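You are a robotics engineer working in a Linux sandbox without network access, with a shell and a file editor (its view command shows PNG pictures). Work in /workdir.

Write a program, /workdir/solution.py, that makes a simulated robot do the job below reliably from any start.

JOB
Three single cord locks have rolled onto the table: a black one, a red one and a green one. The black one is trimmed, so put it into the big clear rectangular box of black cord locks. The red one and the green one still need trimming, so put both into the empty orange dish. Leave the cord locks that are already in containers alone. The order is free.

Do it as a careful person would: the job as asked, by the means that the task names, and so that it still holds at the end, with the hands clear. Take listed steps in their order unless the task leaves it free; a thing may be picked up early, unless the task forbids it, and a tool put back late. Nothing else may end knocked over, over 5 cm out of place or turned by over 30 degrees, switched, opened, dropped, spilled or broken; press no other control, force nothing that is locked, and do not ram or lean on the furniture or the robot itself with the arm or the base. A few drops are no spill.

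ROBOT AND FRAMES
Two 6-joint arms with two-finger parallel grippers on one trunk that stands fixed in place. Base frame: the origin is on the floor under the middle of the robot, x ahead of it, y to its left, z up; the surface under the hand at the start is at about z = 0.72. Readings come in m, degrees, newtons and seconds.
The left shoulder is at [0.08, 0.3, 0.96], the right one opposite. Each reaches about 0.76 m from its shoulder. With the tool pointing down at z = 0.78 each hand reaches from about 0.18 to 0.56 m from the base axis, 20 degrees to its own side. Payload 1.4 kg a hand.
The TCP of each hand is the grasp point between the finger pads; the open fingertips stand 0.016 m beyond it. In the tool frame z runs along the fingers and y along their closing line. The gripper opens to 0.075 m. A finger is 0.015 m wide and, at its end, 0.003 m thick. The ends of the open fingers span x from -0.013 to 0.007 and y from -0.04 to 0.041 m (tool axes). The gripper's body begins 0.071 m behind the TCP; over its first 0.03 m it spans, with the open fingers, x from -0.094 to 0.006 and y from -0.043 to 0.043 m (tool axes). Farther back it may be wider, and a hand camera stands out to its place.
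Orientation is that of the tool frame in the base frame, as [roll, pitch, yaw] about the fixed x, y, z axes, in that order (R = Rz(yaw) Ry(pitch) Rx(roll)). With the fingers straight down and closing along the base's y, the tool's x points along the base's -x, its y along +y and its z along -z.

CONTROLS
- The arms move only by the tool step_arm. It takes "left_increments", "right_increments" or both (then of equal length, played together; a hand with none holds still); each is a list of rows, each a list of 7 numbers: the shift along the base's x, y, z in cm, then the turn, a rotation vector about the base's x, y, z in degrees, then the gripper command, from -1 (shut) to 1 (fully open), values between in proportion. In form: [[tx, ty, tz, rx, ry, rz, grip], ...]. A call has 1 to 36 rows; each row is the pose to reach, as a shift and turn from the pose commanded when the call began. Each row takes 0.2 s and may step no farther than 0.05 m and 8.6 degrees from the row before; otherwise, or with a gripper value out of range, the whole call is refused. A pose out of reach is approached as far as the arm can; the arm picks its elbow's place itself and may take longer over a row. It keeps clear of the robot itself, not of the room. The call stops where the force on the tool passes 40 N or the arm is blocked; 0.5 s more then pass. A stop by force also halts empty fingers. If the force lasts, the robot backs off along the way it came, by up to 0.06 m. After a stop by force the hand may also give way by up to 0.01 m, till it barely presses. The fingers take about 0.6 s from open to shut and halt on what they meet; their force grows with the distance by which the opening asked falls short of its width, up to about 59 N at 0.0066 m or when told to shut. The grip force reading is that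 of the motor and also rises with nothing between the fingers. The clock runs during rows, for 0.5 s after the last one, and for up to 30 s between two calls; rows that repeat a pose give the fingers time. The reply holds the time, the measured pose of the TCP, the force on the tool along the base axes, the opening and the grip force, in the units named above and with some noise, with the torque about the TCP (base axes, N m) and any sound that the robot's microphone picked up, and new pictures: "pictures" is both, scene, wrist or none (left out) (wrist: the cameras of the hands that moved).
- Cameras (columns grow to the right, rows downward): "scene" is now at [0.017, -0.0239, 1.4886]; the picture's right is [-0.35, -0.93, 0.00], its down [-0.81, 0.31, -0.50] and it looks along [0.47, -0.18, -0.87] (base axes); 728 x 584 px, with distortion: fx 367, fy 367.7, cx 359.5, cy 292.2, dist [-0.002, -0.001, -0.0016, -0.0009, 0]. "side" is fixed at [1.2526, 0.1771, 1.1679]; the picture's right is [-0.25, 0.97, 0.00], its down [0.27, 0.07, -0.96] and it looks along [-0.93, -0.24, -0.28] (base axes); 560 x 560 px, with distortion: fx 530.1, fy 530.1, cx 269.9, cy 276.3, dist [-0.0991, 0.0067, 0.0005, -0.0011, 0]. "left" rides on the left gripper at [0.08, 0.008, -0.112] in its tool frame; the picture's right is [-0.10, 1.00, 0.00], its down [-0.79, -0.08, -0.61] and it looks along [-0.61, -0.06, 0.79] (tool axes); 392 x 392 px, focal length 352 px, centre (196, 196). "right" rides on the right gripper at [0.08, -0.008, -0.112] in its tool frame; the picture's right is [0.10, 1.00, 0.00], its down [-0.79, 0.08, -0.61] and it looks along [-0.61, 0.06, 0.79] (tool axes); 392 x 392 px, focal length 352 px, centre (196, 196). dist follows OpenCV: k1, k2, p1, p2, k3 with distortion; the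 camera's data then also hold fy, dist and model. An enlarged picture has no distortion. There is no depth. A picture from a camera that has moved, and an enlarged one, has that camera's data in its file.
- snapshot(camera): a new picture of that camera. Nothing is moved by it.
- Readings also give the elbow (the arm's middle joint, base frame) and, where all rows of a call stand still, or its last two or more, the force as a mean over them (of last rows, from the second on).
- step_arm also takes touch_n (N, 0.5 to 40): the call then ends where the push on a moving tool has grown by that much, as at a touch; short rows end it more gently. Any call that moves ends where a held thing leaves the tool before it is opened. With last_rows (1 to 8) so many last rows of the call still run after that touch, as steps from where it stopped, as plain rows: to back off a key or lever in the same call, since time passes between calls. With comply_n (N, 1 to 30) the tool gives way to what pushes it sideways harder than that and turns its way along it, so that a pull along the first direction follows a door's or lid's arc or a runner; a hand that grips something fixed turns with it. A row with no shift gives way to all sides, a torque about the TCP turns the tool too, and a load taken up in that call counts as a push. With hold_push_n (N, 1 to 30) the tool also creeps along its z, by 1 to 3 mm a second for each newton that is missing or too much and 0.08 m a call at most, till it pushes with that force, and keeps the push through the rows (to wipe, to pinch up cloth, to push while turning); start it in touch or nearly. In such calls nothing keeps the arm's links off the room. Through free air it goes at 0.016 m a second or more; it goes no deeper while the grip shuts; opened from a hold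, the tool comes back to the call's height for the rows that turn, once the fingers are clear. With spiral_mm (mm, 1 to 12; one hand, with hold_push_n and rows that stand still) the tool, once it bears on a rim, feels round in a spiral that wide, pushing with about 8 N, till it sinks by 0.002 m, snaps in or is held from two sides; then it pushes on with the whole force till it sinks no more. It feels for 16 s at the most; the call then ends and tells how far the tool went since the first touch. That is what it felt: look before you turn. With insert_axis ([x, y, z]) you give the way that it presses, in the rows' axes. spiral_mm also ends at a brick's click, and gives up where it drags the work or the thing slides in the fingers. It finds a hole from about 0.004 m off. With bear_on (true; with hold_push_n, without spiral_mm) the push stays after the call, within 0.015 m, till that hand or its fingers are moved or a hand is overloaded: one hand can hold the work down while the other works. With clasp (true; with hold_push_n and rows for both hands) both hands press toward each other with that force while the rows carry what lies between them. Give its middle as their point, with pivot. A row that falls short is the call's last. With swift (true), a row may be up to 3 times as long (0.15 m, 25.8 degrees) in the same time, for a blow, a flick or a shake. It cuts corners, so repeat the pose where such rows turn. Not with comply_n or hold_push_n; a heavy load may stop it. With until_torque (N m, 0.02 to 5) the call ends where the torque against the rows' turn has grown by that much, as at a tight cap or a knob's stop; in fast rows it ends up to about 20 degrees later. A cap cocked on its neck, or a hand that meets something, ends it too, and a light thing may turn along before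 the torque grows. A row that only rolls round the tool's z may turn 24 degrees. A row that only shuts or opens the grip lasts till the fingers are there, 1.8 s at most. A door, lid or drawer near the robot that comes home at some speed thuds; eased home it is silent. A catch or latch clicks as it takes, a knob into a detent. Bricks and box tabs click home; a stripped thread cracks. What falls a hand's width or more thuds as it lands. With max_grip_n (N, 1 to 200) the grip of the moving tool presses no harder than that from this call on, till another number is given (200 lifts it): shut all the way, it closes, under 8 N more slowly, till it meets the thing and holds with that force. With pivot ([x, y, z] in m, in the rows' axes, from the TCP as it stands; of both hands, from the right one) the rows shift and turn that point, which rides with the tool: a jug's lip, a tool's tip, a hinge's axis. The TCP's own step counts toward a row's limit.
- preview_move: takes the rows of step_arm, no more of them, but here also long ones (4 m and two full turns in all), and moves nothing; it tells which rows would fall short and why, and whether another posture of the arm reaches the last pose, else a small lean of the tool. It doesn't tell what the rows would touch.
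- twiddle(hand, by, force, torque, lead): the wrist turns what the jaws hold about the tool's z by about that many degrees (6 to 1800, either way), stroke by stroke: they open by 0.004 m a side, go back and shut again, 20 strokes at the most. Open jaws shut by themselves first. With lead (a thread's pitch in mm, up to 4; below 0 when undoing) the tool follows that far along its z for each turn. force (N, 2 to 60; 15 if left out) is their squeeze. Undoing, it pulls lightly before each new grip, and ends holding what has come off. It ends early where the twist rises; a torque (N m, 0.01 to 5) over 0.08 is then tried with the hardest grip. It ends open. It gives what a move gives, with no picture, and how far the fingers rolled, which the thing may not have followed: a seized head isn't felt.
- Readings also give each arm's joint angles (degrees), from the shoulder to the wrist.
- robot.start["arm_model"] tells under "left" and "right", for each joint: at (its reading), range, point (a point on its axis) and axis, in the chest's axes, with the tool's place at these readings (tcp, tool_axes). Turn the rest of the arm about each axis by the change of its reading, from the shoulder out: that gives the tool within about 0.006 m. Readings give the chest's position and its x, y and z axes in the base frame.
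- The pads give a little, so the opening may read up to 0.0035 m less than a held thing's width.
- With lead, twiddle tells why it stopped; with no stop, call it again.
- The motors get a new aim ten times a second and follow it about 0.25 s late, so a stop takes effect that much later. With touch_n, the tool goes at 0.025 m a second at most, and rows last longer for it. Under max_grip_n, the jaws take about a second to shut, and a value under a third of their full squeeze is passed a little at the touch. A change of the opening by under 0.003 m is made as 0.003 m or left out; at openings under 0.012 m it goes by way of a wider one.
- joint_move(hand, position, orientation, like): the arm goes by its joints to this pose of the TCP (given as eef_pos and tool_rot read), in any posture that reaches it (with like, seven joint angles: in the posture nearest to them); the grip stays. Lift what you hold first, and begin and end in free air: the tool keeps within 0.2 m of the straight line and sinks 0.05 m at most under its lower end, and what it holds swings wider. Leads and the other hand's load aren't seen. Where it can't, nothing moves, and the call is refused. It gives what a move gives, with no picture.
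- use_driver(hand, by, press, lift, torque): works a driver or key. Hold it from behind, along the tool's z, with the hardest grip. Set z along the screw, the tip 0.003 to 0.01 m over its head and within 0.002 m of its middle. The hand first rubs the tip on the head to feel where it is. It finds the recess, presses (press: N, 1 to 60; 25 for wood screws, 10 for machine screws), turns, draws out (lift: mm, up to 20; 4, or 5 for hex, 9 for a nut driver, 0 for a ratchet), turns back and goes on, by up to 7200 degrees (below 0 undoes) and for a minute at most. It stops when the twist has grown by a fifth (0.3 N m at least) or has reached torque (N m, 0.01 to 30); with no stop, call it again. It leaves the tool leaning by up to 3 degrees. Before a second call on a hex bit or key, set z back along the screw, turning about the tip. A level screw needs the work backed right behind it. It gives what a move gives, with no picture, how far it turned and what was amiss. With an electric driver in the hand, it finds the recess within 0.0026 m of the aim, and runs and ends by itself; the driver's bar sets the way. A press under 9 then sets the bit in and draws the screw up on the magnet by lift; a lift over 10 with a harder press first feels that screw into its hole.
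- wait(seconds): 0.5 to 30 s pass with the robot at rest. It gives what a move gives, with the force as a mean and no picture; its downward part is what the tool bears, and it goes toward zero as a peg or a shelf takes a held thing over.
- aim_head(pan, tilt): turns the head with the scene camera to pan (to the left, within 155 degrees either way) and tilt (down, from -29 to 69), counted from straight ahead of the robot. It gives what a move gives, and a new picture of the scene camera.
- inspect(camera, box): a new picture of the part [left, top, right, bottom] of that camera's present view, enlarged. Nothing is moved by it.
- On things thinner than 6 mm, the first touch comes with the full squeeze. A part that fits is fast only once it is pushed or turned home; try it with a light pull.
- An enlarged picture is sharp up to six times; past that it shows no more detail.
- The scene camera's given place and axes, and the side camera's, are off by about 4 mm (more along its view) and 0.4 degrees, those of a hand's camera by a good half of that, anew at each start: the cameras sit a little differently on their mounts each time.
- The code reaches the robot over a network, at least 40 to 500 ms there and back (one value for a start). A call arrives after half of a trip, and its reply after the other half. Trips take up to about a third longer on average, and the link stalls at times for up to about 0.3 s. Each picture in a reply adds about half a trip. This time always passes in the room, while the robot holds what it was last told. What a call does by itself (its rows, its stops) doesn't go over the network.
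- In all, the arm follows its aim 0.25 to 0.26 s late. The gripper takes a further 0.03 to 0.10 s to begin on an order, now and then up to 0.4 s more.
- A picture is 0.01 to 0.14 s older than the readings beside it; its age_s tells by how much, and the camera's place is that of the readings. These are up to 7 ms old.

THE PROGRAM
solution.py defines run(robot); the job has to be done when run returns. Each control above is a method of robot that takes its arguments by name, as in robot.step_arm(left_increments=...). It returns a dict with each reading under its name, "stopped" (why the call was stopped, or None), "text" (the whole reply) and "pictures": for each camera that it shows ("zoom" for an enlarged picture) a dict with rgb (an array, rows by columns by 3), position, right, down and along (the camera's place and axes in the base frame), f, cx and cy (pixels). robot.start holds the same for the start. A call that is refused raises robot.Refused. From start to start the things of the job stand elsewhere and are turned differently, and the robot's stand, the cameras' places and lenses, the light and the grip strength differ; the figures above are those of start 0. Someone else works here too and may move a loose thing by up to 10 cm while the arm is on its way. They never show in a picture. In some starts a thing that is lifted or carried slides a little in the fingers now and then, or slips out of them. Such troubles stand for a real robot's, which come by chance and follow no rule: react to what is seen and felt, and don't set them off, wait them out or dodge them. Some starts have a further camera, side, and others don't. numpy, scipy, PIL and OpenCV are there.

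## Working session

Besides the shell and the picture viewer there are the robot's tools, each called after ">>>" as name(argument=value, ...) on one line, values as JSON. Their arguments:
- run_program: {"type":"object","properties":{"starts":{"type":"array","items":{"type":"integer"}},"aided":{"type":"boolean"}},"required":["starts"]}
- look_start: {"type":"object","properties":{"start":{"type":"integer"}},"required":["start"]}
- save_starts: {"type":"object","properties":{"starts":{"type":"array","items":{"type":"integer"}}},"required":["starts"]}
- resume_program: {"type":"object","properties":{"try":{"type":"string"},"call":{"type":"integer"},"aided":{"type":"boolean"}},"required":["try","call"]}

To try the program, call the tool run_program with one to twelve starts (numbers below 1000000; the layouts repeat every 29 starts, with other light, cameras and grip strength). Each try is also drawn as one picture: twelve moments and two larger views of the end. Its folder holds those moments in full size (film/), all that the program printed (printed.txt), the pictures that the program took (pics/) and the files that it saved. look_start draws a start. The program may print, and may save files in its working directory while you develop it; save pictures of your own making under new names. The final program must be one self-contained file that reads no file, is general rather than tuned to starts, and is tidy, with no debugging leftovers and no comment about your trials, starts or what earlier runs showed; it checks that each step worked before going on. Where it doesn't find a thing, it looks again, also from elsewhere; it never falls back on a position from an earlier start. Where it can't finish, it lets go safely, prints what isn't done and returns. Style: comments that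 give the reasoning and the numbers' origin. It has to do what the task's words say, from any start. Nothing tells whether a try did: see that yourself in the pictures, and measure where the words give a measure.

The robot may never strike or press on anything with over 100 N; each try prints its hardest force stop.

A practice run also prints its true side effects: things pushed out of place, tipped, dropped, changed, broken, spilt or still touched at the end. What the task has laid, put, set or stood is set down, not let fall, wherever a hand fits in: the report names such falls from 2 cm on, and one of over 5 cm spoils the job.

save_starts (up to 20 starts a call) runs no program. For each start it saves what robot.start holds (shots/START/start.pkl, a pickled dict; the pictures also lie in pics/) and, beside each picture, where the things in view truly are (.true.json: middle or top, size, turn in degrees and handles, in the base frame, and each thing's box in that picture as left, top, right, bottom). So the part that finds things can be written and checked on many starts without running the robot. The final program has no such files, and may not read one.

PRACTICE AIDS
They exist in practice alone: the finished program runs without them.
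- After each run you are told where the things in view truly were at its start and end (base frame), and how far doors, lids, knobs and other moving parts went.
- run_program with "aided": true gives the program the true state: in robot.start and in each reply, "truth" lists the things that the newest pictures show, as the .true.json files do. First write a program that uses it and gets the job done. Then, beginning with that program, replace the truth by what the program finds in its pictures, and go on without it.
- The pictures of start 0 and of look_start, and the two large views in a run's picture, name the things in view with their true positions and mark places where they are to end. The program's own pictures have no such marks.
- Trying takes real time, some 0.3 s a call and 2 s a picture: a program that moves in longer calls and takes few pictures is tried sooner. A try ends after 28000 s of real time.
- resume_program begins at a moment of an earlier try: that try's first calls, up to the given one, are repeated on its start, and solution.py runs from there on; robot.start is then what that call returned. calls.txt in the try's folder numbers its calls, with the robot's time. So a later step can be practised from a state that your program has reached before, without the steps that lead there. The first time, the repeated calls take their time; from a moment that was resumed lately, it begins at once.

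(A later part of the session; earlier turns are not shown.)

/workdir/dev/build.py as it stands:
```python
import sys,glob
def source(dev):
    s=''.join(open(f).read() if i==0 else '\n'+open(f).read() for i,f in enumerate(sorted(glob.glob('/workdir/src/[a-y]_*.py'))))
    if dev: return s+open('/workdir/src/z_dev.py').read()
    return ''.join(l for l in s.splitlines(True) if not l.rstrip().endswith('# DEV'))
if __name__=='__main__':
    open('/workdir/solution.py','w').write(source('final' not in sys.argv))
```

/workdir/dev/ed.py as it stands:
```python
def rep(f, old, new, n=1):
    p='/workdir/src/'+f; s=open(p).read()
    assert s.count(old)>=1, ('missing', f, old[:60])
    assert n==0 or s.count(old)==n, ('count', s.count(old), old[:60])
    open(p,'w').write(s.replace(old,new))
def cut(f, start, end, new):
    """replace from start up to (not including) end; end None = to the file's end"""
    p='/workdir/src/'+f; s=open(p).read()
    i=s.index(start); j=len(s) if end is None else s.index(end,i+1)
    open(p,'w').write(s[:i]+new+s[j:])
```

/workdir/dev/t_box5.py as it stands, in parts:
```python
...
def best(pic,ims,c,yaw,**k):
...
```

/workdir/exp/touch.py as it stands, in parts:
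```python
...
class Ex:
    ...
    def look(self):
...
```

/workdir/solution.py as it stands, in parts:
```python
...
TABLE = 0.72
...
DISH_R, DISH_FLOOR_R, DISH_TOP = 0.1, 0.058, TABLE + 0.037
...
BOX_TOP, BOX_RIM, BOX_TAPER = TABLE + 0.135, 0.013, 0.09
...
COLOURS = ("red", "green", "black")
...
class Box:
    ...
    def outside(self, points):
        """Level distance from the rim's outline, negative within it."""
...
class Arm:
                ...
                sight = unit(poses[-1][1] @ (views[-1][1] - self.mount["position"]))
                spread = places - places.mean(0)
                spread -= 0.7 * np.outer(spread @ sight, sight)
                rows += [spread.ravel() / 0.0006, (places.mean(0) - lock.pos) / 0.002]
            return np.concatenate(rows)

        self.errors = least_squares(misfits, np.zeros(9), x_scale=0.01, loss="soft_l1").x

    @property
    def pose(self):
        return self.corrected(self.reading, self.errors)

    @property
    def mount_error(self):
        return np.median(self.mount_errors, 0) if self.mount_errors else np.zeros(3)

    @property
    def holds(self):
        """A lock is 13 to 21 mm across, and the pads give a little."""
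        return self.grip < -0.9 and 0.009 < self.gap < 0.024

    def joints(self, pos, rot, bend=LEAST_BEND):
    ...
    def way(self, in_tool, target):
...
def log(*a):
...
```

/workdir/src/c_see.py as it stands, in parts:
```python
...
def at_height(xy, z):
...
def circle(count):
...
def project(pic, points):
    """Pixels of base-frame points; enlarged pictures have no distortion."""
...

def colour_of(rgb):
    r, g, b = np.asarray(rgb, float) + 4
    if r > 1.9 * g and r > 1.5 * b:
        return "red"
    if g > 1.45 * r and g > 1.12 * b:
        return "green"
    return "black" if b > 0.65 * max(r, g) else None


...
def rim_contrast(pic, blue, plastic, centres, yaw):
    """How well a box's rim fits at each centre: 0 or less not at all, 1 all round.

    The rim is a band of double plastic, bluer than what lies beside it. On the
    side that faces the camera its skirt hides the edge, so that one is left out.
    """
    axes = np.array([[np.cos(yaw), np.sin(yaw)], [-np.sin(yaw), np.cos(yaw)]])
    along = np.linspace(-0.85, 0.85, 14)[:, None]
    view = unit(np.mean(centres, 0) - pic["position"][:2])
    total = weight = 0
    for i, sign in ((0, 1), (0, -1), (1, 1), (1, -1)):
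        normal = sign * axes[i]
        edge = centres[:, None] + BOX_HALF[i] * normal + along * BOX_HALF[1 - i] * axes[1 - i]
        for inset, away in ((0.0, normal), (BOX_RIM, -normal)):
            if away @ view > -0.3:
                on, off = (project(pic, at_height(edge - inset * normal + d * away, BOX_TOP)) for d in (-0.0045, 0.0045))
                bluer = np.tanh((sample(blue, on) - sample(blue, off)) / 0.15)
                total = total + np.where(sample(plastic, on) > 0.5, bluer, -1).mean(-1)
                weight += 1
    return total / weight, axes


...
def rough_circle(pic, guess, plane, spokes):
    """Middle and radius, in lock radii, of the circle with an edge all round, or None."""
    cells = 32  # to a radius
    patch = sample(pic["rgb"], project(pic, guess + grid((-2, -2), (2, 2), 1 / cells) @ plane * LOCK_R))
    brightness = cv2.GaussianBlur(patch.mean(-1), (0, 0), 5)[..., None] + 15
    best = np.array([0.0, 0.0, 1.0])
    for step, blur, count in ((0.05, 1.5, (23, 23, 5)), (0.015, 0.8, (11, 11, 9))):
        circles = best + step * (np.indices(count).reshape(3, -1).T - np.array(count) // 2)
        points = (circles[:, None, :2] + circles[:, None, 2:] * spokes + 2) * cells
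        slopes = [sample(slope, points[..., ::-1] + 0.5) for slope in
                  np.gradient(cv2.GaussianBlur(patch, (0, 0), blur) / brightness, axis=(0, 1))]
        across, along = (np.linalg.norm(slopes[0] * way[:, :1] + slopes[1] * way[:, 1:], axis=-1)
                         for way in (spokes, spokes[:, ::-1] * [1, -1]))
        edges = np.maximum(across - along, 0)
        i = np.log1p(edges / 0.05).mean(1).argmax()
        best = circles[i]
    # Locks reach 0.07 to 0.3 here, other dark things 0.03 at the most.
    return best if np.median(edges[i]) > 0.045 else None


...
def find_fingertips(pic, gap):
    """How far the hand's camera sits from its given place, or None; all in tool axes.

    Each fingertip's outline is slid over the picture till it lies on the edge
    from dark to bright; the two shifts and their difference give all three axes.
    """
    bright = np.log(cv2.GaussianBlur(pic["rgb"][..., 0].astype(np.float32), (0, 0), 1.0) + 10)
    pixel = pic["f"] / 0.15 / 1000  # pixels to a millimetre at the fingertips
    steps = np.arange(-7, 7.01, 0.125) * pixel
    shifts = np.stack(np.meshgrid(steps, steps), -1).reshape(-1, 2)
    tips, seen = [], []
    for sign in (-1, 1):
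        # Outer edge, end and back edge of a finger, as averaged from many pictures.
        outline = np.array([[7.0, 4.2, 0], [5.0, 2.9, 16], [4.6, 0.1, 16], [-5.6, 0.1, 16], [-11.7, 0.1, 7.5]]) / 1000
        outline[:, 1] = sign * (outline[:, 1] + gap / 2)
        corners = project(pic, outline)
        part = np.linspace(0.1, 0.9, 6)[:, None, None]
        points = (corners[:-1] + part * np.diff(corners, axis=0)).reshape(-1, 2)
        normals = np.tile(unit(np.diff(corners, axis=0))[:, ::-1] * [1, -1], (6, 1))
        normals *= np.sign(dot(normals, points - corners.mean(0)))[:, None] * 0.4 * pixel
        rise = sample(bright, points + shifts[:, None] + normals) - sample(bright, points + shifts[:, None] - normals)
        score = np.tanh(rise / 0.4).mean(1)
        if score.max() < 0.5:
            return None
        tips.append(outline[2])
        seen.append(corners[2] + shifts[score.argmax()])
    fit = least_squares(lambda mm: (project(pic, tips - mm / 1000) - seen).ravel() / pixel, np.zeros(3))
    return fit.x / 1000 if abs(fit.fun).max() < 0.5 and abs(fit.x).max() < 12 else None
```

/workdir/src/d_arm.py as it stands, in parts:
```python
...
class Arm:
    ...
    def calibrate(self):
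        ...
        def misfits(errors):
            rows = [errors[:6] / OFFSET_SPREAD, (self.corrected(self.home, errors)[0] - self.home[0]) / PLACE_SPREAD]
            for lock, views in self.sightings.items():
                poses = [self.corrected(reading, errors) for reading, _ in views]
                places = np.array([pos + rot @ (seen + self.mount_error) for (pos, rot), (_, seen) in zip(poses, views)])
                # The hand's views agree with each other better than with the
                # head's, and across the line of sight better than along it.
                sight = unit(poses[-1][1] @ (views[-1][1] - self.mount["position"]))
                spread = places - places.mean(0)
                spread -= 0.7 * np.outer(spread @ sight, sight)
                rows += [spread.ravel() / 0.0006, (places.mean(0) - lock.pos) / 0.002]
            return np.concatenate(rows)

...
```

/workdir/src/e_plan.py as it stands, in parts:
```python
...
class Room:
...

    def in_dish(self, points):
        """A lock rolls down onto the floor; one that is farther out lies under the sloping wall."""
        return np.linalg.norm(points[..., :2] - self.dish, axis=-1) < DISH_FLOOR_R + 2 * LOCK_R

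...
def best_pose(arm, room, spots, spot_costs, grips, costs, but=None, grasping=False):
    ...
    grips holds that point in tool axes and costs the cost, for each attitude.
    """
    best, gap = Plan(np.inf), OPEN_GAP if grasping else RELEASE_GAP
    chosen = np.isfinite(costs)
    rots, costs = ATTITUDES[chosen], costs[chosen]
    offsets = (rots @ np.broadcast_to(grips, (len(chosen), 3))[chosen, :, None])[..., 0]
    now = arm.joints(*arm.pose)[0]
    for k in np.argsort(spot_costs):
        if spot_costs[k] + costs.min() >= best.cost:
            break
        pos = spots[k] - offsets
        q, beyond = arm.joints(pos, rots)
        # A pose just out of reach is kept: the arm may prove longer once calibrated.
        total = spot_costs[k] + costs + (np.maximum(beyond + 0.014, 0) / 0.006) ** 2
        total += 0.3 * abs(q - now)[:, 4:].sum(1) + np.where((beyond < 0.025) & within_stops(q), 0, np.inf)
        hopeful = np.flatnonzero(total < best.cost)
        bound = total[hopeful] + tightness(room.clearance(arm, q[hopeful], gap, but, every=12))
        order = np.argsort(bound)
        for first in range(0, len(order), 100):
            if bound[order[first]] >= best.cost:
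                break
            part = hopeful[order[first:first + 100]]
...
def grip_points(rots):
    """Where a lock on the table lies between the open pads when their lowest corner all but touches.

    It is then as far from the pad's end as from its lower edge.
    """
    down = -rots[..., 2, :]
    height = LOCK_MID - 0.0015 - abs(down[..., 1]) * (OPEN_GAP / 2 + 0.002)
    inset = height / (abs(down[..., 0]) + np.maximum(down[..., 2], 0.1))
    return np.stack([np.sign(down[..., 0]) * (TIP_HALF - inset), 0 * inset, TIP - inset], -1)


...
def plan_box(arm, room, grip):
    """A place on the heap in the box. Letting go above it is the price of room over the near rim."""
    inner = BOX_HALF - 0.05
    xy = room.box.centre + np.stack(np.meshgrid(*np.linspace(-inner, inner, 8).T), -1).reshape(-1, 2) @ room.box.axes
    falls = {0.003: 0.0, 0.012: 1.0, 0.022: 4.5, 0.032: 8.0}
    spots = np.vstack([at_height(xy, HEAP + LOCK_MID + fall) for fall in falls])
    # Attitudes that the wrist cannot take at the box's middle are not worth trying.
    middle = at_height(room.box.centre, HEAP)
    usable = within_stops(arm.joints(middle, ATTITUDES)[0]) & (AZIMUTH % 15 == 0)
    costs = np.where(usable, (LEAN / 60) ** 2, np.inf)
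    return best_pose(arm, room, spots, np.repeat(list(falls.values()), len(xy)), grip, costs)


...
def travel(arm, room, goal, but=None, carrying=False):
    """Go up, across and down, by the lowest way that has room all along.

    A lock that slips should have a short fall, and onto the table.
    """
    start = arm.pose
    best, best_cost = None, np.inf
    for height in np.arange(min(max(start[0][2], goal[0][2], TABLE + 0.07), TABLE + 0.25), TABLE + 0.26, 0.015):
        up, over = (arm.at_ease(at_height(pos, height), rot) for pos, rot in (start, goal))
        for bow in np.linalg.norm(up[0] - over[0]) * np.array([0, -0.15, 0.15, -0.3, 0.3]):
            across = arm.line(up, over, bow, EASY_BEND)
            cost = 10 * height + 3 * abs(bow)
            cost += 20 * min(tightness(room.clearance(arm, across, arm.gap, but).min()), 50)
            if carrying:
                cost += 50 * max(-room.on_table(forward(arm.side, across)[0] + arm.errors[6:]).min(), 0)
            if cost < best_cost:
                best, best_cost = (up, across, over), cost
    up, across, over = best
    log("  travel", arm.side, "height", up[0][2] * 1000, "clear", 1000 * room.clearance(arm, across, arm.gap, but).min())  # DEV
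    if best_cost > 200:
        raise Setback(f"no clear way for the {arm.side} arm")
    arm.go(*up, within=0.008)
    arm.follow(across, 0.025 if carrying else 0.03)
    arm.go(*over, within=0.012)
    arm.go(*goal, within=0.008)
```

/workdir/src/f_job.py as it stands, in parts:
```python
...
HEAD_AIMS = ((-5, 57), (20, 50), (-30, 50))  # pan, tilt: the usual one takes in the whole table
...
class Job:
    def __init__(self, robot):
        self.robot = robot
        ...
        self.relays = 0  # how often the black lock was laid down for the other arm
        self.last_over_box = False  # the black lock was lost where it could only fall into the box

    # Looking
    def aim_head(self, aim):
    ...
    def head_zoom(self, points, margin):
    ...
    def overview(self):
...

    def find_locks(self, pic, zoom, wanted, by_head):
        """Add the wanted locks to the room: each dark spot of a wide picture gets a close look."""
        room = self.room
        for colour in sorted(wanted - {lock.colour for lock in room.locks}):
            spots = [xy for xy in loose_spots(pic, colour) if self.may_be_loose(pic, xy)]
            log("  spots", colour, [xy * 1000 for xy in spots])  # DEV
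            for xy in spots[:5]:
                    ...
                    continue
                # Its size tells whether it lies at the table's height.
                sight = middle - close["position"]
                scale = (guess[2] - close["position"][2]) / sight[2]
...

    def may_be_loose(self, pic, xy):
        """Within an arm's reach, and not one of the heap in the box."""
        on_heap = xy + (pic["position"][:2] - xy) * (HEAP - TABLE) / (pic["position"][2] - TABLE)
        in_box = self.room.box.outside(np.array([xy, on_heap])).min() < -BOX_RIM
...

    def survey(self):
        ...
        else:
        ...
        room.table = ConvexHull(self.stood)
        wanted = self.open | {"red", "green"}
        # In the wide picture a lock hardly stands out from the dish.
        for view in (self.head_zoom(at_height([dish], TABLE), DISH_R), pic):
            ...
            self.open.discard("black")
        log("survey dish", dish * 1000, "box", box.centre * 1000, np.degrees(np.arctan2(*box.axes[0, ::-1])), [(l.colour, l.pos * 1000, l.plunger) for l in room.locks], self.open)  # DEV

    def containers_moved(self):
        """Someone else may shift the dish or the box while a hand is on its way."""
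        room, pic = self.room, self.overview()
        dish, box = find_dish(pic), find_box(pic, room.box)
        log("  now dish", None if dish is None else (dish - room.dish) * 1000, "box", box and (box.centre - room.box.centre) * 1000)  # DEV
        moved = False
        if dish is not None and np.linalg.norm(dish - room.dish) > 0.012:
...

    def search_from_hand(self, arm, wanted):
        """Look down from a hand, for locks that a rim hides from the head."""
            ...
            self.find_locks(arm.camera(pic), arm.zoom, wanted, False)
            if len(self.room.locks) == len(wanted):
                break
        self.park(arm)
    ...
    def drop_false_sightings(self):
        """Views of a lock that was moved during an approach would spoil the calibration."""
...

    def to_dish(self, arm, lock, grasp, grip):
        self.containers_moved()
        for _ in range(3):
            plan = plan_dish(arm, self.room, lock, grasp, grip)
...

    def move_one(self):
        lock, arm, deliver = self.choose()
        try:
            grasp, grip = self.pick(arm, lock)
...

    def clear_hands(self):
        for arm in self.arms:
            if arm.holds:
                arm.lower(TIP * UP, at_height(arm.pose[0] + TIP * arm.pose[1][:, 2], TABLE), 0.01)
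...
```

>>> run_program(starts=[0,2,9,11,18,26], aided=true)

```text
start 0: the program ran to its end; ended at 20 s after 23 calls; force stops 0; side effects: none; picture: runs/041_start0/film.png
truly, at the start (base frame, m): cord lock middle [0.6, -0.021, 0.726], turned -114.0 degrees; storage box middle [0.673, -0.232, 0.788], turned -7.0 degrees; cord lock middle [0.518, -0.004, 0.726], turned 30.0 degrees; plastic dish middle [0.331, 0.017, 0.739], turned -81.0 degrees; cord lock middle [0.577, 0.087, 0.726], turned -91.0 degrees; power bank plug middle [0.377, 0.306, 0.548], turned 136.0 degrees; power lead middle [0.451, 0.261, 0.547]; record key middle [0.512, 0.267, 0.561], slid to -0.0 (shut 0.0, open 0.001); carrying loop middle [0.44, 0.3, 0.535]; power bank middle [0.424, 0.371, 0.54], turned 136.0 degrees; recorder fan middle [0.54, 0.284, 0.553], turned to 0.0 degrees (shut 0.0, open 360.0); recorder plug middle [0.543, 0.24, 0.55], turned 156.0 degrees; data recorder middle [0.548, 0.283, 0.54], turned 156.0 degrees; kitchen scale middle [0.595, -0.615, 0.729], turned -90.0 degrees; camera lead middle [0.573, 0.354, 0.506]; camera lead middle [0.566, 0.366, 0.498]
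truly, at the end (base frame, m): cord lock middle [0.6, -0.021, 0.726], turned -114.0 degrees; storage box middle [0.673, -0.232, 0.788], turned -7.0 degrees; cord lock middle [0.518, -0.004, 0.726], turned 30.0 degrees; plastic dish middle [0.331, 0.017, 0.739], turned -81.0 degrees; cord lock middle [0.577, 0.087, 0.726], turned -91.0 degrees; kitchen scale middle [0.595, -0.615, 0.729], turned -90.0 degrees; power bank middle [0.424, 0.371, 0.54], turned 136.0 degrees; power bank plug middle [0.377, 0.306, 0.548], turned 136.0 degrees; sanding block middle [0.55, -0.765, 0.735], turned -178.0 degrees; carrying loop middle [0.44, 0.3, 0.535]; power lead middle [0.451, 0.261, 0.547]; record key middle [0.512, 0.267, 0.561], slid to -0.0 (shut 0.0, open 0.001); recorder fan middle [0.54, 0.284, 0.553], turned to 0.0 degrees (shut 0.0, open 360.0)
truly, parts that move: record key slides from 0 (shut) to 1 (open) mm: -0 at the start, -0 to -0 on the way, -0 at the end; recorder fan turns from 0 (shut) to 360 (open) degrees: 0 at the start, 0 to 0 on the way, 0 at the end; kitchen scale tare button slides from 0 (shut) to 2 (open) mm: -0 at the start, -0 to -0 on the way, -0 at the end; power bank key slides from 0 (shut) to 1 (open) mm: -0 at the start, -0 to -0 on the way, -0 at the end

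start 2: the program ran to its end; ended at 19 s after 28 calls; force stops 0; side effects: none; picture: runs/041_start2/film.png
truly, at the start (base frame, m): cord lock middle [0.482, 0.175, 0.726], turned -153.0 degrees; storage box middle [0.631, -0.033, 0.788], turned -9.0 degrees; cord lock middle [0.513, 0.261, 0.726], turned 28.0 degrees; plastic dish middle [0.278, 0.131, 0.739], turned -60.0 degrees; cord lock middle [0.475, 0.214, 0.726], turned 53.0 degrees; green cord lock plunger middle [0.479, 0.22, 0.726], slid to -0.0 (shut 0.0, open 0.003); red cord lock plunger middle [0.519, 0.264, 0.726], slid to -0.0 (shut 0.0, open 0.003); black cord lock plunger middle [0.476, 0.172, 0.726], slid to -0.0 (shut 0.0, open 0.003); kitchen scale middle [0.545, -0.515, 0.729], turned -90.0 degrees; kitchen scale tare button middle [0.459, -0.57, 0.739], slid to -0.0 (shut 0.0, open 0.002); record key middle [0.462, 0.367, 0.561], slid to -0.0 (shut 0.0, open 0.001); power lead middle [0.401, 0.361, 0.547]; recorder plug middle [0.493, 0.34, 0.55], turned 156.0 degrees; recorder fan middle [0.49, 0.384, 0.553], turned to 0.0 degrees (shut 0.0, open 360.0); power bank plug middle [0.327, 0.406, 0.548], turned 136.0 degrees; carrying loop middle [0.39, 0.4, 0.535]
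truly, at the end (base frame, m): cord lock middle [0.482, 0.175, 0.726], turned -153.0 degrees; storage box middle [0.631, -0.033, 0.788], turned -9.0 degrees; cord lock middle [0.513, 0.261, 0.726], turned 28.0 degrees; plastic dish middle [0.278, 0.131, 0.739], turned -60.0 degrees; cord lock middle [0.475, 0.214, 0.726], turned 53.0 degrees; kitchen scale tare button middle [0.459, -0.57, 0.739], slid to -0.0 (shut 0.0, open 0.002); kitchen scale middle [0.545, -0.515, 0.729], turned -90.0 degrees; sanding block middle [0.5, -0.665, 0.735], turned -178.0 degrees; red cord lock plunger middle [0.519, 0.264, 0.726], slid to -0.0 (shut 0.0, open 0.003); green cord lock plunger middle [0.479, 0.22, 0.726], slid to -0.0 (shut 0.0, open 0.003); black cord lock plunger middle [0.476, 0.172, 0.726], slid to -0.0 (shut 0.0, open 0.003); power bank plug middle [0.327, 0.406, 0.548], turned 136.0 degrees; power bank middle [0.374, 0.471, 0.54], turned 136.0 degrees; record key middle [0.462, 0.367, 0.561], slid to -0.0 (shut 0.0, open 0.001); power lead middle [0.401, 0.361, 0.547]; carrying loop middle [0.39, 0.4, 0.535]
truly, parts that move: green cord lock plunger slides from 0 (shut) to 3 (open) mm: -0 at the start, -0 to -0 on the way, -0 at the end; red cord lock plunger slides from 0 (shut) to 3 (open) mm: -0 at the start, -0 to -0 on the way, -0 at the end; black cord lock plunger slides from 0 (shut) to 3 (open) mm: -0 at the start, -0 to -0 on the way, -0 at the end; kitchen scale tare button slides from 0 (shut) to 2 (open) mm: -0 at the start, -0 to -0 on the way, -0 at the end; record key slides from 0 (shut) to 1 (open) mm: -0 at the start, -0 to -0 on the way, -0 at the end; recorder fan turns from 0 (shut) to 360 (open) degrees: 0 at the start, 0 to 0 on the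 way, 0 at the end; power bank key slides from 0 (shut) to 1 (open) mm: -0 at the start, -0 to -0 on the way, -0 at the end

start 9: the program ran to its end; ended at 26 s after 27 calls; force stops 0; side effects: none; picture: runs/041_start9/film.png
truly, at the start (base frame, m): cord lock middle [0.734, 0.232, 0.726], turned -168.0 degrees; storage box middle [0.681, 0.012, 0.788], turned 0.0 degrees; cord lock middle [0.622, 0.289, 0.726], turned 118.0 degrees; plastic dish middle [0.384, 0.118, 0.739], turned -20.0 degrees; cord lock middle [0.478, 0.275, 0.726], turned 55.0 degrees; green cord lock plunger middle [0.482, 0.281, 0.726], slid to -0.0 (shut 0.0, open 0.003); red cord lock plunger middle [0.619, 0.295, 0.726], slid to -0.0 (shut 0.0, open 0.003); kitchen scale tare button middle [0.509, -0.57, 0.739], slid to -0.0 (shut 0.0, open 0.002); kitchen scale middle [0.595, -0.515, 0.729], turned -90.0 degrees; power lead middle [0.451, 0.361, 0.547]; record key middle [0.512, 0.367, 0.561], slid to -0.0 (shut 0.0, open 0.001); power bank plug middle [0.377, 0.406, 0.548], turned 136.0 degrees; recorder plug middle [0.543, 0.34, 0.55], turned 156.0 degrees; carrying loop middle [0.44, 0.4, 0.535]; recorder fan middle [0.54, 0.384, 0.553], turned to 0.0 degrees (shut 0.0, open 360.0); black cord lock plunger middle [0.727, 0.231, 0.726], slid to -0.0 (shut 0.0, open 0.003)
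truly, at the end (base frame, m): cord lock middle [0.734, 0.232, 0.726], turned -168.0 degrees; storage box middle [0.681, 0.012, 0.788], turned 0.0 degrees; cord lock middle [0.622, 0.289, 0.726], turned 118.0 degrees; plastic dish middle [0.384, 0.118, 0.739], turned -20.0 degrees; cord lock middle [0.478, 0.275, 0.726], turned 55.0 degrees; kitchen scale tare button middle [0.509, -0.57, 0.739], slid to -0.0 (shut 0.0, open 0.002); green cord lock plunger middle [0.482, 0.281, 0.726], slid to -0.0 (shut 0.0, open 0.003); kitchen scale middle [0.595, -0.515, 0.729], turned -90.0 degrees; sanding block middle [0.55, -0.665, 0.735], turned -178.0 degrees; red cord lock plunger middle [0.619, 0.295, 0.726], slid to -0.0 (shut 0.0, open 0.003); power bank plug middle [0.377, 0.406, 0.548], turned 136.0 degrees; power bank middle [0.424, 0.471, 0.54], turned 136.0 degrees; power lead middle [0.451, 0.361, 0.547]; carrying loop middle [0.44, 0.4, 0.535]; record key middle [0.512, 0.367, 0.561], slid to -0.0 (shut 0.0, open 0.001); recorder fan middle [0.54, 0.384, 0.553], turned to 0.0 degrees (shut 0.0, open 360.0)
truly, parts that move: green cord lock plunger slides from 0 (shut) to 3 (open) mm: -0 at the start, -0 to -0 on the way, -0 at the end; red cord lock plunger slides from 0 (shut) to 3 (open) mm: -0 at the start, -0 to -0 on the way, -0 at the end; kitchen scale tare button slides from 0 (shut) to 2 (open) mm: -0 at the start, -0 to -0 on the way, -0 at the end; record key slides from 0 (shut) to 1 (open) mm: -0 at the start, -0 to -0 on the way, -0 at the end; recorder fan turns from 0 (shut) to 360 (open) degrees: 0 at the start, 0 to 0 on the way, 0 at the end; black cord lock plunger slides from 0 (shut) to 3 (open) mm: -0 at the start, -0 to -0 on the way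, -0 at the end; power bank key slides from 0 (shut) to 1 (open) mm: -0 at the start, -0 to -0 on the way, -0 at the end

start 11: the program ran to its end; ended at 17 s after 25 calls; force stops 0; side effects: none; picture: runs/041_start11/film.png
truly, at the start (base frame, m): cord lock middle [0.52, 0.243, 0.726], turned -29.0 degrees; storage box middle [0.672, -0.117, 0.788], turned -98.0 degrees; cord lock middle [0.568, 0.156, 0.726], turned -73.0 degrees; plastic dish middle [0.359, 0.12, 0.739], turned 156.0 degrees; cord lock middle [0.643, 0.196, 0.726], turned 122.0 degrees; black cord lock plunger middle [0.526, 0.24, 0.726], slid to -0.0 (shut 0.0, open 0.003); red cord lock plunger middle [0.57, 0.149, 0.726], slid to -0.0 (shut 0.0, open 0.003); green cord lock plunger middle [0.639, 0.202, 0.726], slid to -0.0 (shut 0.0, open 0.003); kitchen scale tare button middle [0.559, -0.57, 0.739], slid to -0.0 (shut 0.0, open 0.002); power bank plug middle [0.427, 0.406, 0.548], turned 136.0 degrees; power bank key middle [0.419, 0.444, 0.561], slid to -0.0 (shut 0.0, open 0.001); power lead middle [0.501, 0.361, 0.547]; kitchen scale middle [0.645, -0.515, 0.729], turned -90.0 degrees; record key middle [0.562, 0.367, 0.561], slid to -0.0 (shut 0.0, open 0.001); carrying loop middle [0.49, 0.4, 0.535]; recorder plug middle [0.593, 0.34, 0.55], turned 156.0 degrees
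truly, at the end (base frame, m): cord lock middle [0.52, 0.243, 0.726], turned -29.0 degrees; storage box middle [0.672, -0.117, 0.788], turned -98.0 degrees; cord lock middle [0.568, 0.156, 0.726], turned -73.0 degrees; plastic dish middle [0.359, 0.12, 0.739], turned 156.0 degrees; cord lock middle [0.643, 0.196, 0.726], turned 122.0 degrees; kitchen scale tare button middle [0.559, -0.57, 0.739], slid to -0.0 (shut 0.0, open 0.002); black cord lock plunger middle [0.526, 0.24, 0.726], slid to -0.0 (shut 0.0, open 0.003); kitchen scale middle [0.645, -0.515, 0.729], turned -90.0 degrees; power bank key middle [0.419, 0.444, 0.561], slid to -0.0 (shut 0.0, open 0.001); sanding block middle [0.6, -0.665, 0.735], turned -178.0 degrees; power bank plug middle [0.427, 0.406, 0.548], turned 136.0 degrees; power bank middle [0.474, 0.471, 0.54], turned 136.0 degrees; rubber stamp middle [0.575, -0.745, 0.759], turned -180.0 degrees; power lead middle [0.501, 0.361, 0.547]; carrying loop middle [0.49, 0.4, 0.535]; red cord lock plunger middle [0.57, 0.149, 0.726], slid to -0.0 (shut 0.0, open 0.003)
truly, parts that move: black cord lock plunger slides from 0 (shut) to 3 (open) mm: -0 at the start, -0 to -0 on the way, -0 at the end; red cord lock plunger slides from 0 (shut) to 3 (open) mm: -0 at the start, -0 to -0 on the way, -0 at the end; green cord lock plunger slides from 0 (shut) to 3 (open) mm: -0 at the start, -0 to -0 on the way, -0 at the end; kitchen scale tare button slides from 0 (shut) to 2 (open) mm: -0 at the start, -0 to -0 on the way, -0 at the end; power bank key slides from 0 (shut) to 1 (open) mm: -0 at the start, -0 to -0 on the way, -0 at the end; record key slides from 0 (shut) to 1 (open) mm: -0 at the start, -0 to -0 on the way, -0 at the end

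start 18: the program ran to its end; ended at 20 s after 26 calls; force stops 0; side effects: none; picture: runs/041_start18/film.png
truly, at the start (base frame, m): cord lock middle [0.681, 0.288, 0.726], turned 86.0 degrees; storage box middle [0.721, -0.026, 0.788], turned 174.0 degrees; cord lock middle [0.469, 0.262, 0.726], turned 92.0 degrees; plastic dish middle [0.33, 0.116, 0.739], turned -179.0 degrees; cord lock middle [0.609, 0.183, 0.726], turned 58.0 degrees; red cord lock plunger middle [0.469, 0.269, 0.726], slid to -0.0 (shut 0.0, open 0.003); green cord lock plunger middle [0.613, 0.189, 0.726], slid to -0.0 (shut 0.0, open 0.003); black cord lock plunger middle [0.681, 0.295, 0.726], slid to -0.0 (shut 0.0, open 0.003); kitchen scale tare button middle [0.509, -0.57, 0.739], slid to -0.0 (shut 0.0, open 0.002); kitchen scale middle [0.595, -0.515, 0.729], turned -90.0 degrees; power lead middle [0.451, 0.361, 0.547]; record key middle [0.512, 0.367, 0.561], slid to -0.0 (shut 0.0, open 0.001); power bank plug middle [0.377, 0.406, 0.548], turned 136.0 degrees; carrying loop middle [0.44, 0.4, 0.535]; recorder plug middle [0.543, 0.34, 0.55], turned 156.0 degrees; recorder fan middle [0.54, 0.384, 0.553], turned to 0.0 degrees (shut 0.0, open 360.0)
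truly, at the end (base frame, m): cord lock middle [0.681, 0.288, 0.726], turned 86.0 degrees; storage box middle [0.721, -0.026, 0.788], turned 174.0 degrees; cord lock middle [0.469, 0.262, 0.726], turned 92.0 degrees; plastic dish middle [0.33, 0.116, 0.739], turned -179.0 degrees; cord lock middle [0.609, 0.183, 0.726], turned 58.0 degrees; kitchen scale tare button middle [0.509, -0.57, 0.739], slid to -0.0 (shut 0.0, open 0.002); red cord lock plunger middle [0.469, 0.269, 0.726], slid to -0.0 (shut 0.0, open 0.003); kitchen scale middle [0.595, -0.515, 0.729], turned -90.0 degrees; sanding block middle [0.55, -0.665, 0.735], turned -178.0 degrees; power bank plug middle [0.377, 0.406, 0.548], turned 136.0 degrees; rubber stamp middle [0.525, -0.745, 0.759], turned -180.0 degrees; power bank middle [0.424, 0.471, 0.54], turned 136.0 degrees; power lead middle [0.451, 0.361, 0.547]; carrying loop middle [0.44, 0.4, 0.535]; record key middle [0.512, 0.367, 0.561], slid to -0.0 (shut 0.0, open 0.001); black cord lock plunger middle [0.681, 0.295, 0.726], slid to -0.0 (shut 0.0, open 0.003)
truly, parts that move: red cord lock plunger slides from 0 (shut) to 3 (open) mm: -0 at the start, -0 to -0 on the way, -0 at the end; green cord lock plunger slides from 0 (shut) to 3 (open) mm: -0 at the start, -0 to -0 on the way, -0 at the end; black cord lock plunger slides from 0 (shut) to 3 (open) mm: -0 at the start, -0 to -0 on the way, -0 at the end; kitchen scale tare button slides from 0 (shut) to 2 (open) mm: -0 at the start, -0 to -0 on the way, -0 at the end; record key slides from 0 (shut) to 1 (open) mm: -0 at the start, -0 to -0 on the way, -0 at the end; recorder fan turns from 0 (shut) to 360 (open) degrees: 0 at the start, 0 to 0 on the way, 0 at the end; power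 bank key slides from 0 (shut) to 1 (open) mm: -0 at the start, -0 to -0 on the way, -0 at the end

start 26: the program ran to its end; ended at 28 s after 24 calls; force stops 0; side effects: none; picture: runs/041_start26/film.png
truly, at the start (base frame, m): cord lock middle [0.552, 0.066, 0.726], turned 151.0 degrees; storage box middle [0.702, -0.222, 0.788], turned 114.0 degrees; cord lock middle [0.511, 0.205, 0.726], turned -78.0 degrees; plastic dish middle [0.38, -0.099, 0.739], turned -173.0 degrees; cord lock middle [0.67, 0.166, 0.726], turned 89.0 degrees; power bank key middle [0.419, 0.394, 0.561], slid to -0.0 (shut 0.0, open 0.001); green cord lock plunger middle [0.67, 0.173, 0.726], slid to -0.0 (shut 0.0, open 0.003); power bank plug middle [0.427, 0.356, 0.548], turned 136.0 degrees; power lead middle [0.501, 0.311, 0.547]; record key middle [0.562, 0.317, 0.561], slid to -0.0 (shut 0.0, open 0.001); carrying loop middle [0.49, 0.35, 0.535]; power bank middle [0.474, 0.421, 0.54], turned 136.0 degrees; recorder fan middle [0.59, 0.334, 0.553], turned to 0.0 degrees (shut 0.0, open 360.0); recorder plug middle [0.593, 0.29, 0.55], turned 156.0 degrees; kitchen scale middle [0.645, -0.565, 0.729], turned -90.0 degrees; data recorder middle [0.598, 0.333, 0.54], turned 156.0 degrees
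truly, at the end (base frame, m): cord lock middle [0.552, 0.066, 0.726], turned 151.0 degrees; storage box middle [0.702, -0.222, 0.788], turned 114.0 degrees; cord lock middle [0.511, 0.205, 0.726], turned -78.0 degrees; plastic dish middle [0.38, -0.099, 0.739], turned -173.0 degrees; cord lock middle [0.67, 0.166, 0.726], turned 89.0 degrees; kitchen scale tare button middle [0.559, -0.62, 0.739], slid to -0.0 (shut 0.0, open 0.002); kitchen scale middle [0.645, -0.565, 0.729], turned -90.0 degrees; power bank key middle [0.419, 0.394, 0.561], slid to -0.0 (shut 0.0, open 0.001); power bank plug middle [0.427, 0.356, 0.548], turned 136.0 degrees; power bank middle [0.474, 0.421, 0.54], turned 136.0 degrees; sanding block middle [0.6, -0.715, 0.735], turned -178.0 degrees; carrying loop middle [0.49, 0.35, 0.535]; power lead middle [0.501, 0.311, 0.547]; record key middle [0.562, 0.317, 0.561], slid to -0.0 (shut 0.0, open 0.001); rubber stamp middle [0.575, -0.795, 0.759], turned -180.0 degrees
truly, parts that move: power bank key slides from 0 (shut) to 1 (open) mm: -0 at the start, -0 to -0 on the way, -0 at the end; green cord lock plunger slides from 0 (shut) to 3 (open) mm: -0 at the start, -0 to -0 on the way, -0 at the end; record key slides from 0 (shut) to 1 (open) mm: -0 at the start, -0 to -0 on the way, -0 at the end; recorder fan turns from 0 (shut) to 360 (open) degrees: 0 at the start, 0 to 0 on the way, 0 at the end; kitchen scale tare button slides from 0 (shut) to 2 (open) mm: -0 at the start, -0 to -0 on the way, -0 at the end; red cord lock plunger slides from 0 (shut) to 3 (open) mm: -0 at the start, -0 to -0 on the way, -0 at the end
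```

```bash
cd /workdir && cat runs/041*/out.txt | grep -c CAND; cat runs/041*/out.txt | grep CAND | grep -v None; cat runs/041*/out.txt | grep CAND | cut -d' ' -f2 | sort | uniq -c
```

```text
72
     60 black
     12 red
```

```bash
cd /workdir && python3 - <<'E'
import sys; sys.path.insert(0,'dev')
from ed import *
rep('f_job.py','''    def find_locks(self, pic, zoom, wanted, by_head):
        """Add the wanted locks to the room: each dark spot of a wide picture gets a close look."""
        room = self.room
        for colour in sorted(wanted - {lock.colour for lock in room.locks}):
''','''    def find_locks(self, pic, zoom, wanted, by_head):
        """Add the wanted locks to the room: each likely spot of a wide picture gets a close look."""
        room = self.room
        for colour in sorted(wanted - room.colours):
''')
rep('f_job.py','''                # Its size tells whether it lies at the table's height.
''','''                # Its size tells whether it lies at the table's height; the outline gives that to some per cent.
''')
rep('f_job.py','''        """Within an arm's reach, and not one of the heap in the box."""
''','''        """Within an arm's 0.76 m, and not one of the heap in the box."""
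''')
cut('f_job.py','        wanted = self.open | {"red", "green"}\n','        log("survey dish"','''        # In the wide picture a lock hardly stands out from the dish. The black one
        # is sought even when it should be in the box, as a check that it is not outside.
        for view in (self.head_zoom(at_height([dish], TABLE), DISH_R), pic):
            self.find_locks(view, self.head_zoom, set(COLOURS), True)
        wanted = self.open | {"red", "green"}
        for aim in HEAD_AIMS[::-1]:
            if wanted - room.colours:
                self.aim_head(aim)
                self.find_locks(self.overview(), self.head_zoom, wanted, True)
        self.aim_head(HEAD_AIMS[0])
        self.drop_false_sightings()
        for arm in self.arms:
            if wanted - room.colours:
                self.search_from_hand(arm, wanted)
        self.stood += [lock.pos[:2] for lock in room.locks]
        room.table = ConvexHull(self.stood)
        placed = {lock.colour for lock in room.locks if lock.colour != "black" and room.in_dish(lock.pos)}
        if self.last_over_box and "black" not in room.colours:
            placed.add("black")
        self.open = (wanted | room.colours) - placed
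''')
rep('f_job.py','''            if len(self.room.locks) == len(wanted):
''','''            if wanted <= self.room.colours:
''')
rep('f_job.py','''        self.last_over_box = False  # the black lock was lost where it could only fall into the box
''','''        self.last_over_box = False  # the black lock left the hand where it could only get into the box
''')
rep('f_job.py','''        """Someone else may shift the dish or the box while a hand is on its way."""
''','''        """Someone else may shift the dish or the box while a hand is on its way.

        A change of under 12 mm lies within the plans' margins, and may come from an arm in the view.
        """
''')
rep('f_job.py','''    def to_dish(self, arm, lock, grasp, grip):
''','''    def to_dish(self, arm, lock, grasp, grip):
        """Each delivery plans from a fresh look; over a container, the head looks once more."""
''')
rep('f_job.py','''    def move_one(self):
''','''    def move_one(self):
        """Take one lock a step on. If it cannot be delivered, it goes back where it was."""
''')
rep('f_job.py','''    def clear_hands(self):
''','''    def clear_hands(self):
        """Let go safely, as low as the hand gets, and move both arms out of the way."""
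''')
rep('e_plan.py','''    def in_dish(self, points):
''','''    @property
    def colours(self):
        return {lock.colour for lock in self.locks}

    def in_dish(self, points):
''')
rep('e_plan.py','costs.min() >= best.cost','costs.min(initial=np.inf) >= best.cost')
rep('e_plan.py','''    """Where a lock on the table lies between the open pads when their lowest corner all but touches.

    It is then as far from the pad's end as from its lower edge.
''','''    """Where a lock on the table lies between the open pads, in tool axes.

    Their lowest corner is then 1.5 mm over the table, and the lock's middle
    is as far from the pad's end as from its lower edge.
''')
rep('e_plan.py','''        # A pose just out of reach is kept: the arm may prove longer once calibrated.
''','''        # The last 14 mm of reach cost more, as the straight elbow moves in jerks. A pose
        # just out of reach is kept: the arm may prove longer once calibrated.
''')
rep('e_plan.py','''    falls = {0.003: 0.0, 0.012: 1.0, 0.022: 4.5, 0.032: 8.0}
''','''    falls = {0.003: 0.0, 0.012: 1.0, 0.022: 4.5, 0.032: 8.0}  # and their costs; from 2 cm on it is no setting down
''')
rep('e_plan.py','''    if best_cost > 200:
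''','''    if best_cost > 200:  # a graze, or the lock carried far beyond the table
''')
rep('c_see.py','''    # Locks reach 0.07 to 0.3 here, other dark things 0.03 at the most.
''','''    # A dark thing that is no ball lacks an edge along most of the circle.
''')
rep('c_see.py','''        # Outer edge, end and back edge of a finger, as averaged from many pictures.
''','''        # Outer edge, end and back edge of a finger in mm, as measured in the hand camera's pictures.
''')
rep('c_see.py','''def colour_of(rgb):
''','''def colour_of(rgb):
    """Ratios, as the light varies. Black plastic is bluish, a shadow on wood or sheet is not."""
''')
E
python3 dev/build.py final && python3 -m pyflakes solution.py; python3 -m pycodestyle --max-line-length=125 solution.py; awk 'length>120{print FILENAME": "FNR": "length}' solution.py; grep -n "DEV\|log(\|print(" solution.py; wc solution.py; python3 - <<'E'
import re,ast
s=open('/workdir/solution.py').read()
t=ast.parse(s)
names=set()
for n in ast.walk(t):
    if isinstance(n,(ast.FunctionDef,ast.ClassDef)): names.add(n.name)
    if isinstance(n,ast.Name) and isinstance(n.ctx,ast.Store): names.add(n.id)
    if isinstance(n,ast.Attribute) and isinstance(n.ctx,ast.Store): names.add(n.attr)
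    if isinstance(n,ast.arg): names.add(n.arg)
print([n for n in names if len(re.findall(r'\b'+n+r'\b',s))<2])
# locals never read
for f in ast.walk(t):
    if isinstance(f,ast.FunctionDef):
        st={n.id for n in ast.walk(f) if isinstance(n,ast.Name) and isinstance(n.ctx,ast.Store)}|{a.arg for a in f.args.args}
        ld={n.id for n in ast.walk(f) if isinstance(n,ast.Name) and isinstance(n.ctx,ast.Load)}
        if st-ld-{'_','self'}: print(f.name,st-ld-{'_','self'})
E
```

```text
solution.py: 276: 121
solution.py: 521: 121
293:    images = np.log(b + 20), (b > 0.6 * r) & (r > 60)  # plastic is neither yellow sheet nor black heap
320:    pale = np.log(paleness(view, colour))
416:    pale = np.log(paleness(sample(pic["rgb"], project(pic, middle + offsets @ plane)), colour))
437:    bright = np.log(cv2.GaussianBlur(pic["rgb"][..., 0].astype(np.float32), (0, 0), 1.0) + 10)
1255:            print("Setback:", setback)
1257:        print("Not done: the", " and the ".join(sorted(job.open)), "cord lock could not be put in place.")
1259:        print("Done: the black cord lock is in the box, the red and the green one are in the dish.")
 1259  8083 61519 solution.py
['run']
to_box {'grasp'}
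python3.13: No module named pyflakes
python3.13: No module named pycodestyle
```

```bash
cd /workdir && python3 - <<'E'
import sys; sys.path.insert(0,'dev')
from ed import *
rep('f_job.py','''        if self.last_over_box and "black" not in room.colours:
            placed.add("black")
''','''        self.last_over_box = self.last_over_box and "black" not in room.colours
        if self.last_over_box:
            placed.add("black")
''')
rep('c_see.py','''                on, off = (project(pic, at_height(edge - inset * normal + d * away, BOX_TOP)) for d in (-0.0045, 0.0045))
''','''                on, off = (project(pic, at_height(edge - inset * normal + d * away, BOX_TOP))
                           for d in (-0.0045, 0.0045))
''')
rep('d_arm.py','''                places = np.array([pos + rot @ (seen + self.mount_error) for (pos, rot), (_, seen) in zip(poses, views)])
''','''                places = np.array([pos + rot @ (seen + self.mount_error)
                                   for (pos, rot), (_, seen) in zip(poses, views)])
''')
E
python3 dev/build.py final && python3 -c "import ast;ast.parse(open('solution.py').read())" && sed -n '/^class Job/,$p' solution.py | sed -n '1,125p'; cp solution.py /tmp/final_042.py
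```

```text
class Job:
    def __init__(self, robot):
        self.robot = robot
        self.arms = [Arm(robot, side) for side in SIDE]
        self.head = self.head_aim = self.room = None
        self.stood = []  # x, y of all that was seen standing on the table
        self.open = set(COLOURS)  # the locks that are not known to be in place
        self.approach = None  # the arm and the lock of a grasp that has not succeeded
        self.failures = []  # side, colour and azimuth of each grasp that did not work
        self.relays = 0  # how often the black lock was laid down for the other arm
        self.last_over_box = False  # the black lock left the hand where it could only get into the box

    # Looking

    def aim_head(self, aim):
        if aim != self.head_aim:
            self.head = self.robot.aim_head(pan=aim[0], tilt=aim[1])["pictures"]["scene"]
            self.head_aim = aim

    def head_zoom(self, points, margin):
        return enlarge(self.robot, "scene", self.head, self.head["rgb"].shape, points, margin)

    def overview(self):
        (x0, y0), (x1, y1) = TABLE_AREA
        return self.head_zoom(at_height([[x0, y0], [x0, y1], [x1, y0], [x1, y1]], TABLE), 0.0)

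    def find_locks(self, pic, zoom, wanted, by_head):
        """Add the wanted locks to the room: each likely spot of a wide picture gets a close look."""
        room = self.room
        for colour in sorted(wanted - room.colours):
            spots = [xy for xy in loose_spots(pic, colour) if self.may_be_loose(pic, xy)]
            for xy in spots[:5]:
                guess = room.resting(xy)
                close = zoom(guess[None], 0.05)
                middle = find_lock(close, guess, LOCK_R, colour)
                if middle is None:
                    continue
                # Its size tells whether it lies at the table's height; the outline gives that to some per cent.
                sight = middle - close["position"]
                scale = (guess[2] - close["position"][2]) / sight[2]
                if abs(scale - 1) < 0.13:
                    pos = close["position"] + scale * sight
                    room.locks.append(Lock(colour, pos, plunger_azimuth(close, middle, colour), by_head))
                    break

    def may_be_loose(self, pic, xy):
        """Within an arm's 0.76 m, and not one of the heap in the box."""
        on_heap = xy + (pic["position"][:2] - xy) * (HEAP - TABLE) / (pic["position"][2] - TABLE)
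        in_box = self.room.box.outside(np.array([xy, on_heap])).min() < -BOX_RIM
        return not in_box and min(np.linalg.norm(xy - turret(side)[:2]) for side in SIDE) < 0.76

    def survey(self):
        """Find dish, box and locks afresh, with the arms out of the way."""
        dish = box = None
        for aim in HEAD_AIMS:
            self.aim_head(aim)
            pic = self.overview()
            dish = find_dish(pic) if dish is None else dish
            box = box or find_box(pic)
            if dish is not None and box:
                break
        else:
            raise Setback("the dish or the box is not to be seen")
        self.room = room = Room(dish, box, [])
        self.stood += [*box.corners(0.02), *(dish + DISH_FLOOR_R * circle(12))]
        room.table = ConvexHull(self.stood)
        # In the wide picture a lock hardly stands out from the dish. The black one
        # is sought even when it should be in the box, as a check that it is not outside.
        for view in (self.head_zoom(at_height([dish], TABLE), DISH_R), pic):
            self.find_locks(view, self.head_zoom, set(COLOURS), True)
        wanted = self.open | {"red", "green"}
        for aim in HEAD_AIMS[::-1]:
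            if wanted - room.colours:
                self.aim_head(aim)
                self.find_locks(self.overview(), self.head_zoom, wanted, True)
        self.aim_head(HEAD_AIMS[0])
        self.drop_false_sightings()
        for arm in self.arms:
            if wanted - room.colours:
                self.search_from_hand(arm, wanted)
        self.stood += [lock.pos[:2] for lock in room.locks]
        room.table = ConvexHull(self.stood)
        placed = {lock.colour for lock in room.locks if lock.colour != "black" and room.in_dish(lock.pos)}
        self.last_over_box = self.last_over_box and "black" not in room.colours
        if self.last_over_box:
            placed.add("black")
        self.open = (wanted | room.colours) - placed

    def containers_moved(self):
        """Someone else may shift the dish or the box while a hand is on its way.

        A change of under 12 mm lies within the plans' margins, and may come from an arm in the view.
        """
        room, pic = self.room, self.overview()
        dish, box = find_dish(pic), find_box(pic, room.box)
        moved = False
        if dish is not None and np.linalg.norm(dish - room.dish) > 0.012:
            for lock in room.locks:
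                if room.in_dish(lock.pos):
                    lock.pos = lock.pos + at_height(dish - room.dish, 0)
            room.dish, moved = dish, True
        if box and abs(box.outside(room.box.corners())).max() > 0.012:
            room.box, moved = box, True
        return moved

    def search_from_hand(self, arm, wanted):
        """Look down from a hand, for locks that a rim hides from the head."""
        for inward in (0, 25, 50):
            azimuth = -SIDE[arm.side] * inward
            pos = turret(arm.side) + 0.3 * in_plane(np.radians(azimuth), 0.0)
            travel(arm, self.room, (pos, attitude(azimuth, -10, 0)[0]))
            pic = self.robot.inspect(camera=arm.side, box=[0, 0, arm.size[1], arm.size[0]])["pictures"]["zoom"]
            self.find_locks(arm.camera(pic), arm.zoom, wanted, False)
            if wanted <= self.room.colours:
                break
        self.park(arm)

    def sight(self, arm, lock, expected, reach):
        """The lock in tool axes, from the hand's camera; the view also calibrates the arm."""
        pos, rot = arm.pose
        tips = pos + np.array([[0, -arm.gap / 2, TIP], [0, arm.gap / 2, TIP]]) @ rot.T
        pic = arm.zoom(np.vstack([tips, expected + reach * circle(8) @ rot.T[:2]]), 0.016)
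        arm.check_mount(pic)
        found = find_lock(arm.camera(pic), expected, reach, lock.colour)
        if found is not None and reach < 0.02:  # the range is as good as the ball is large
```

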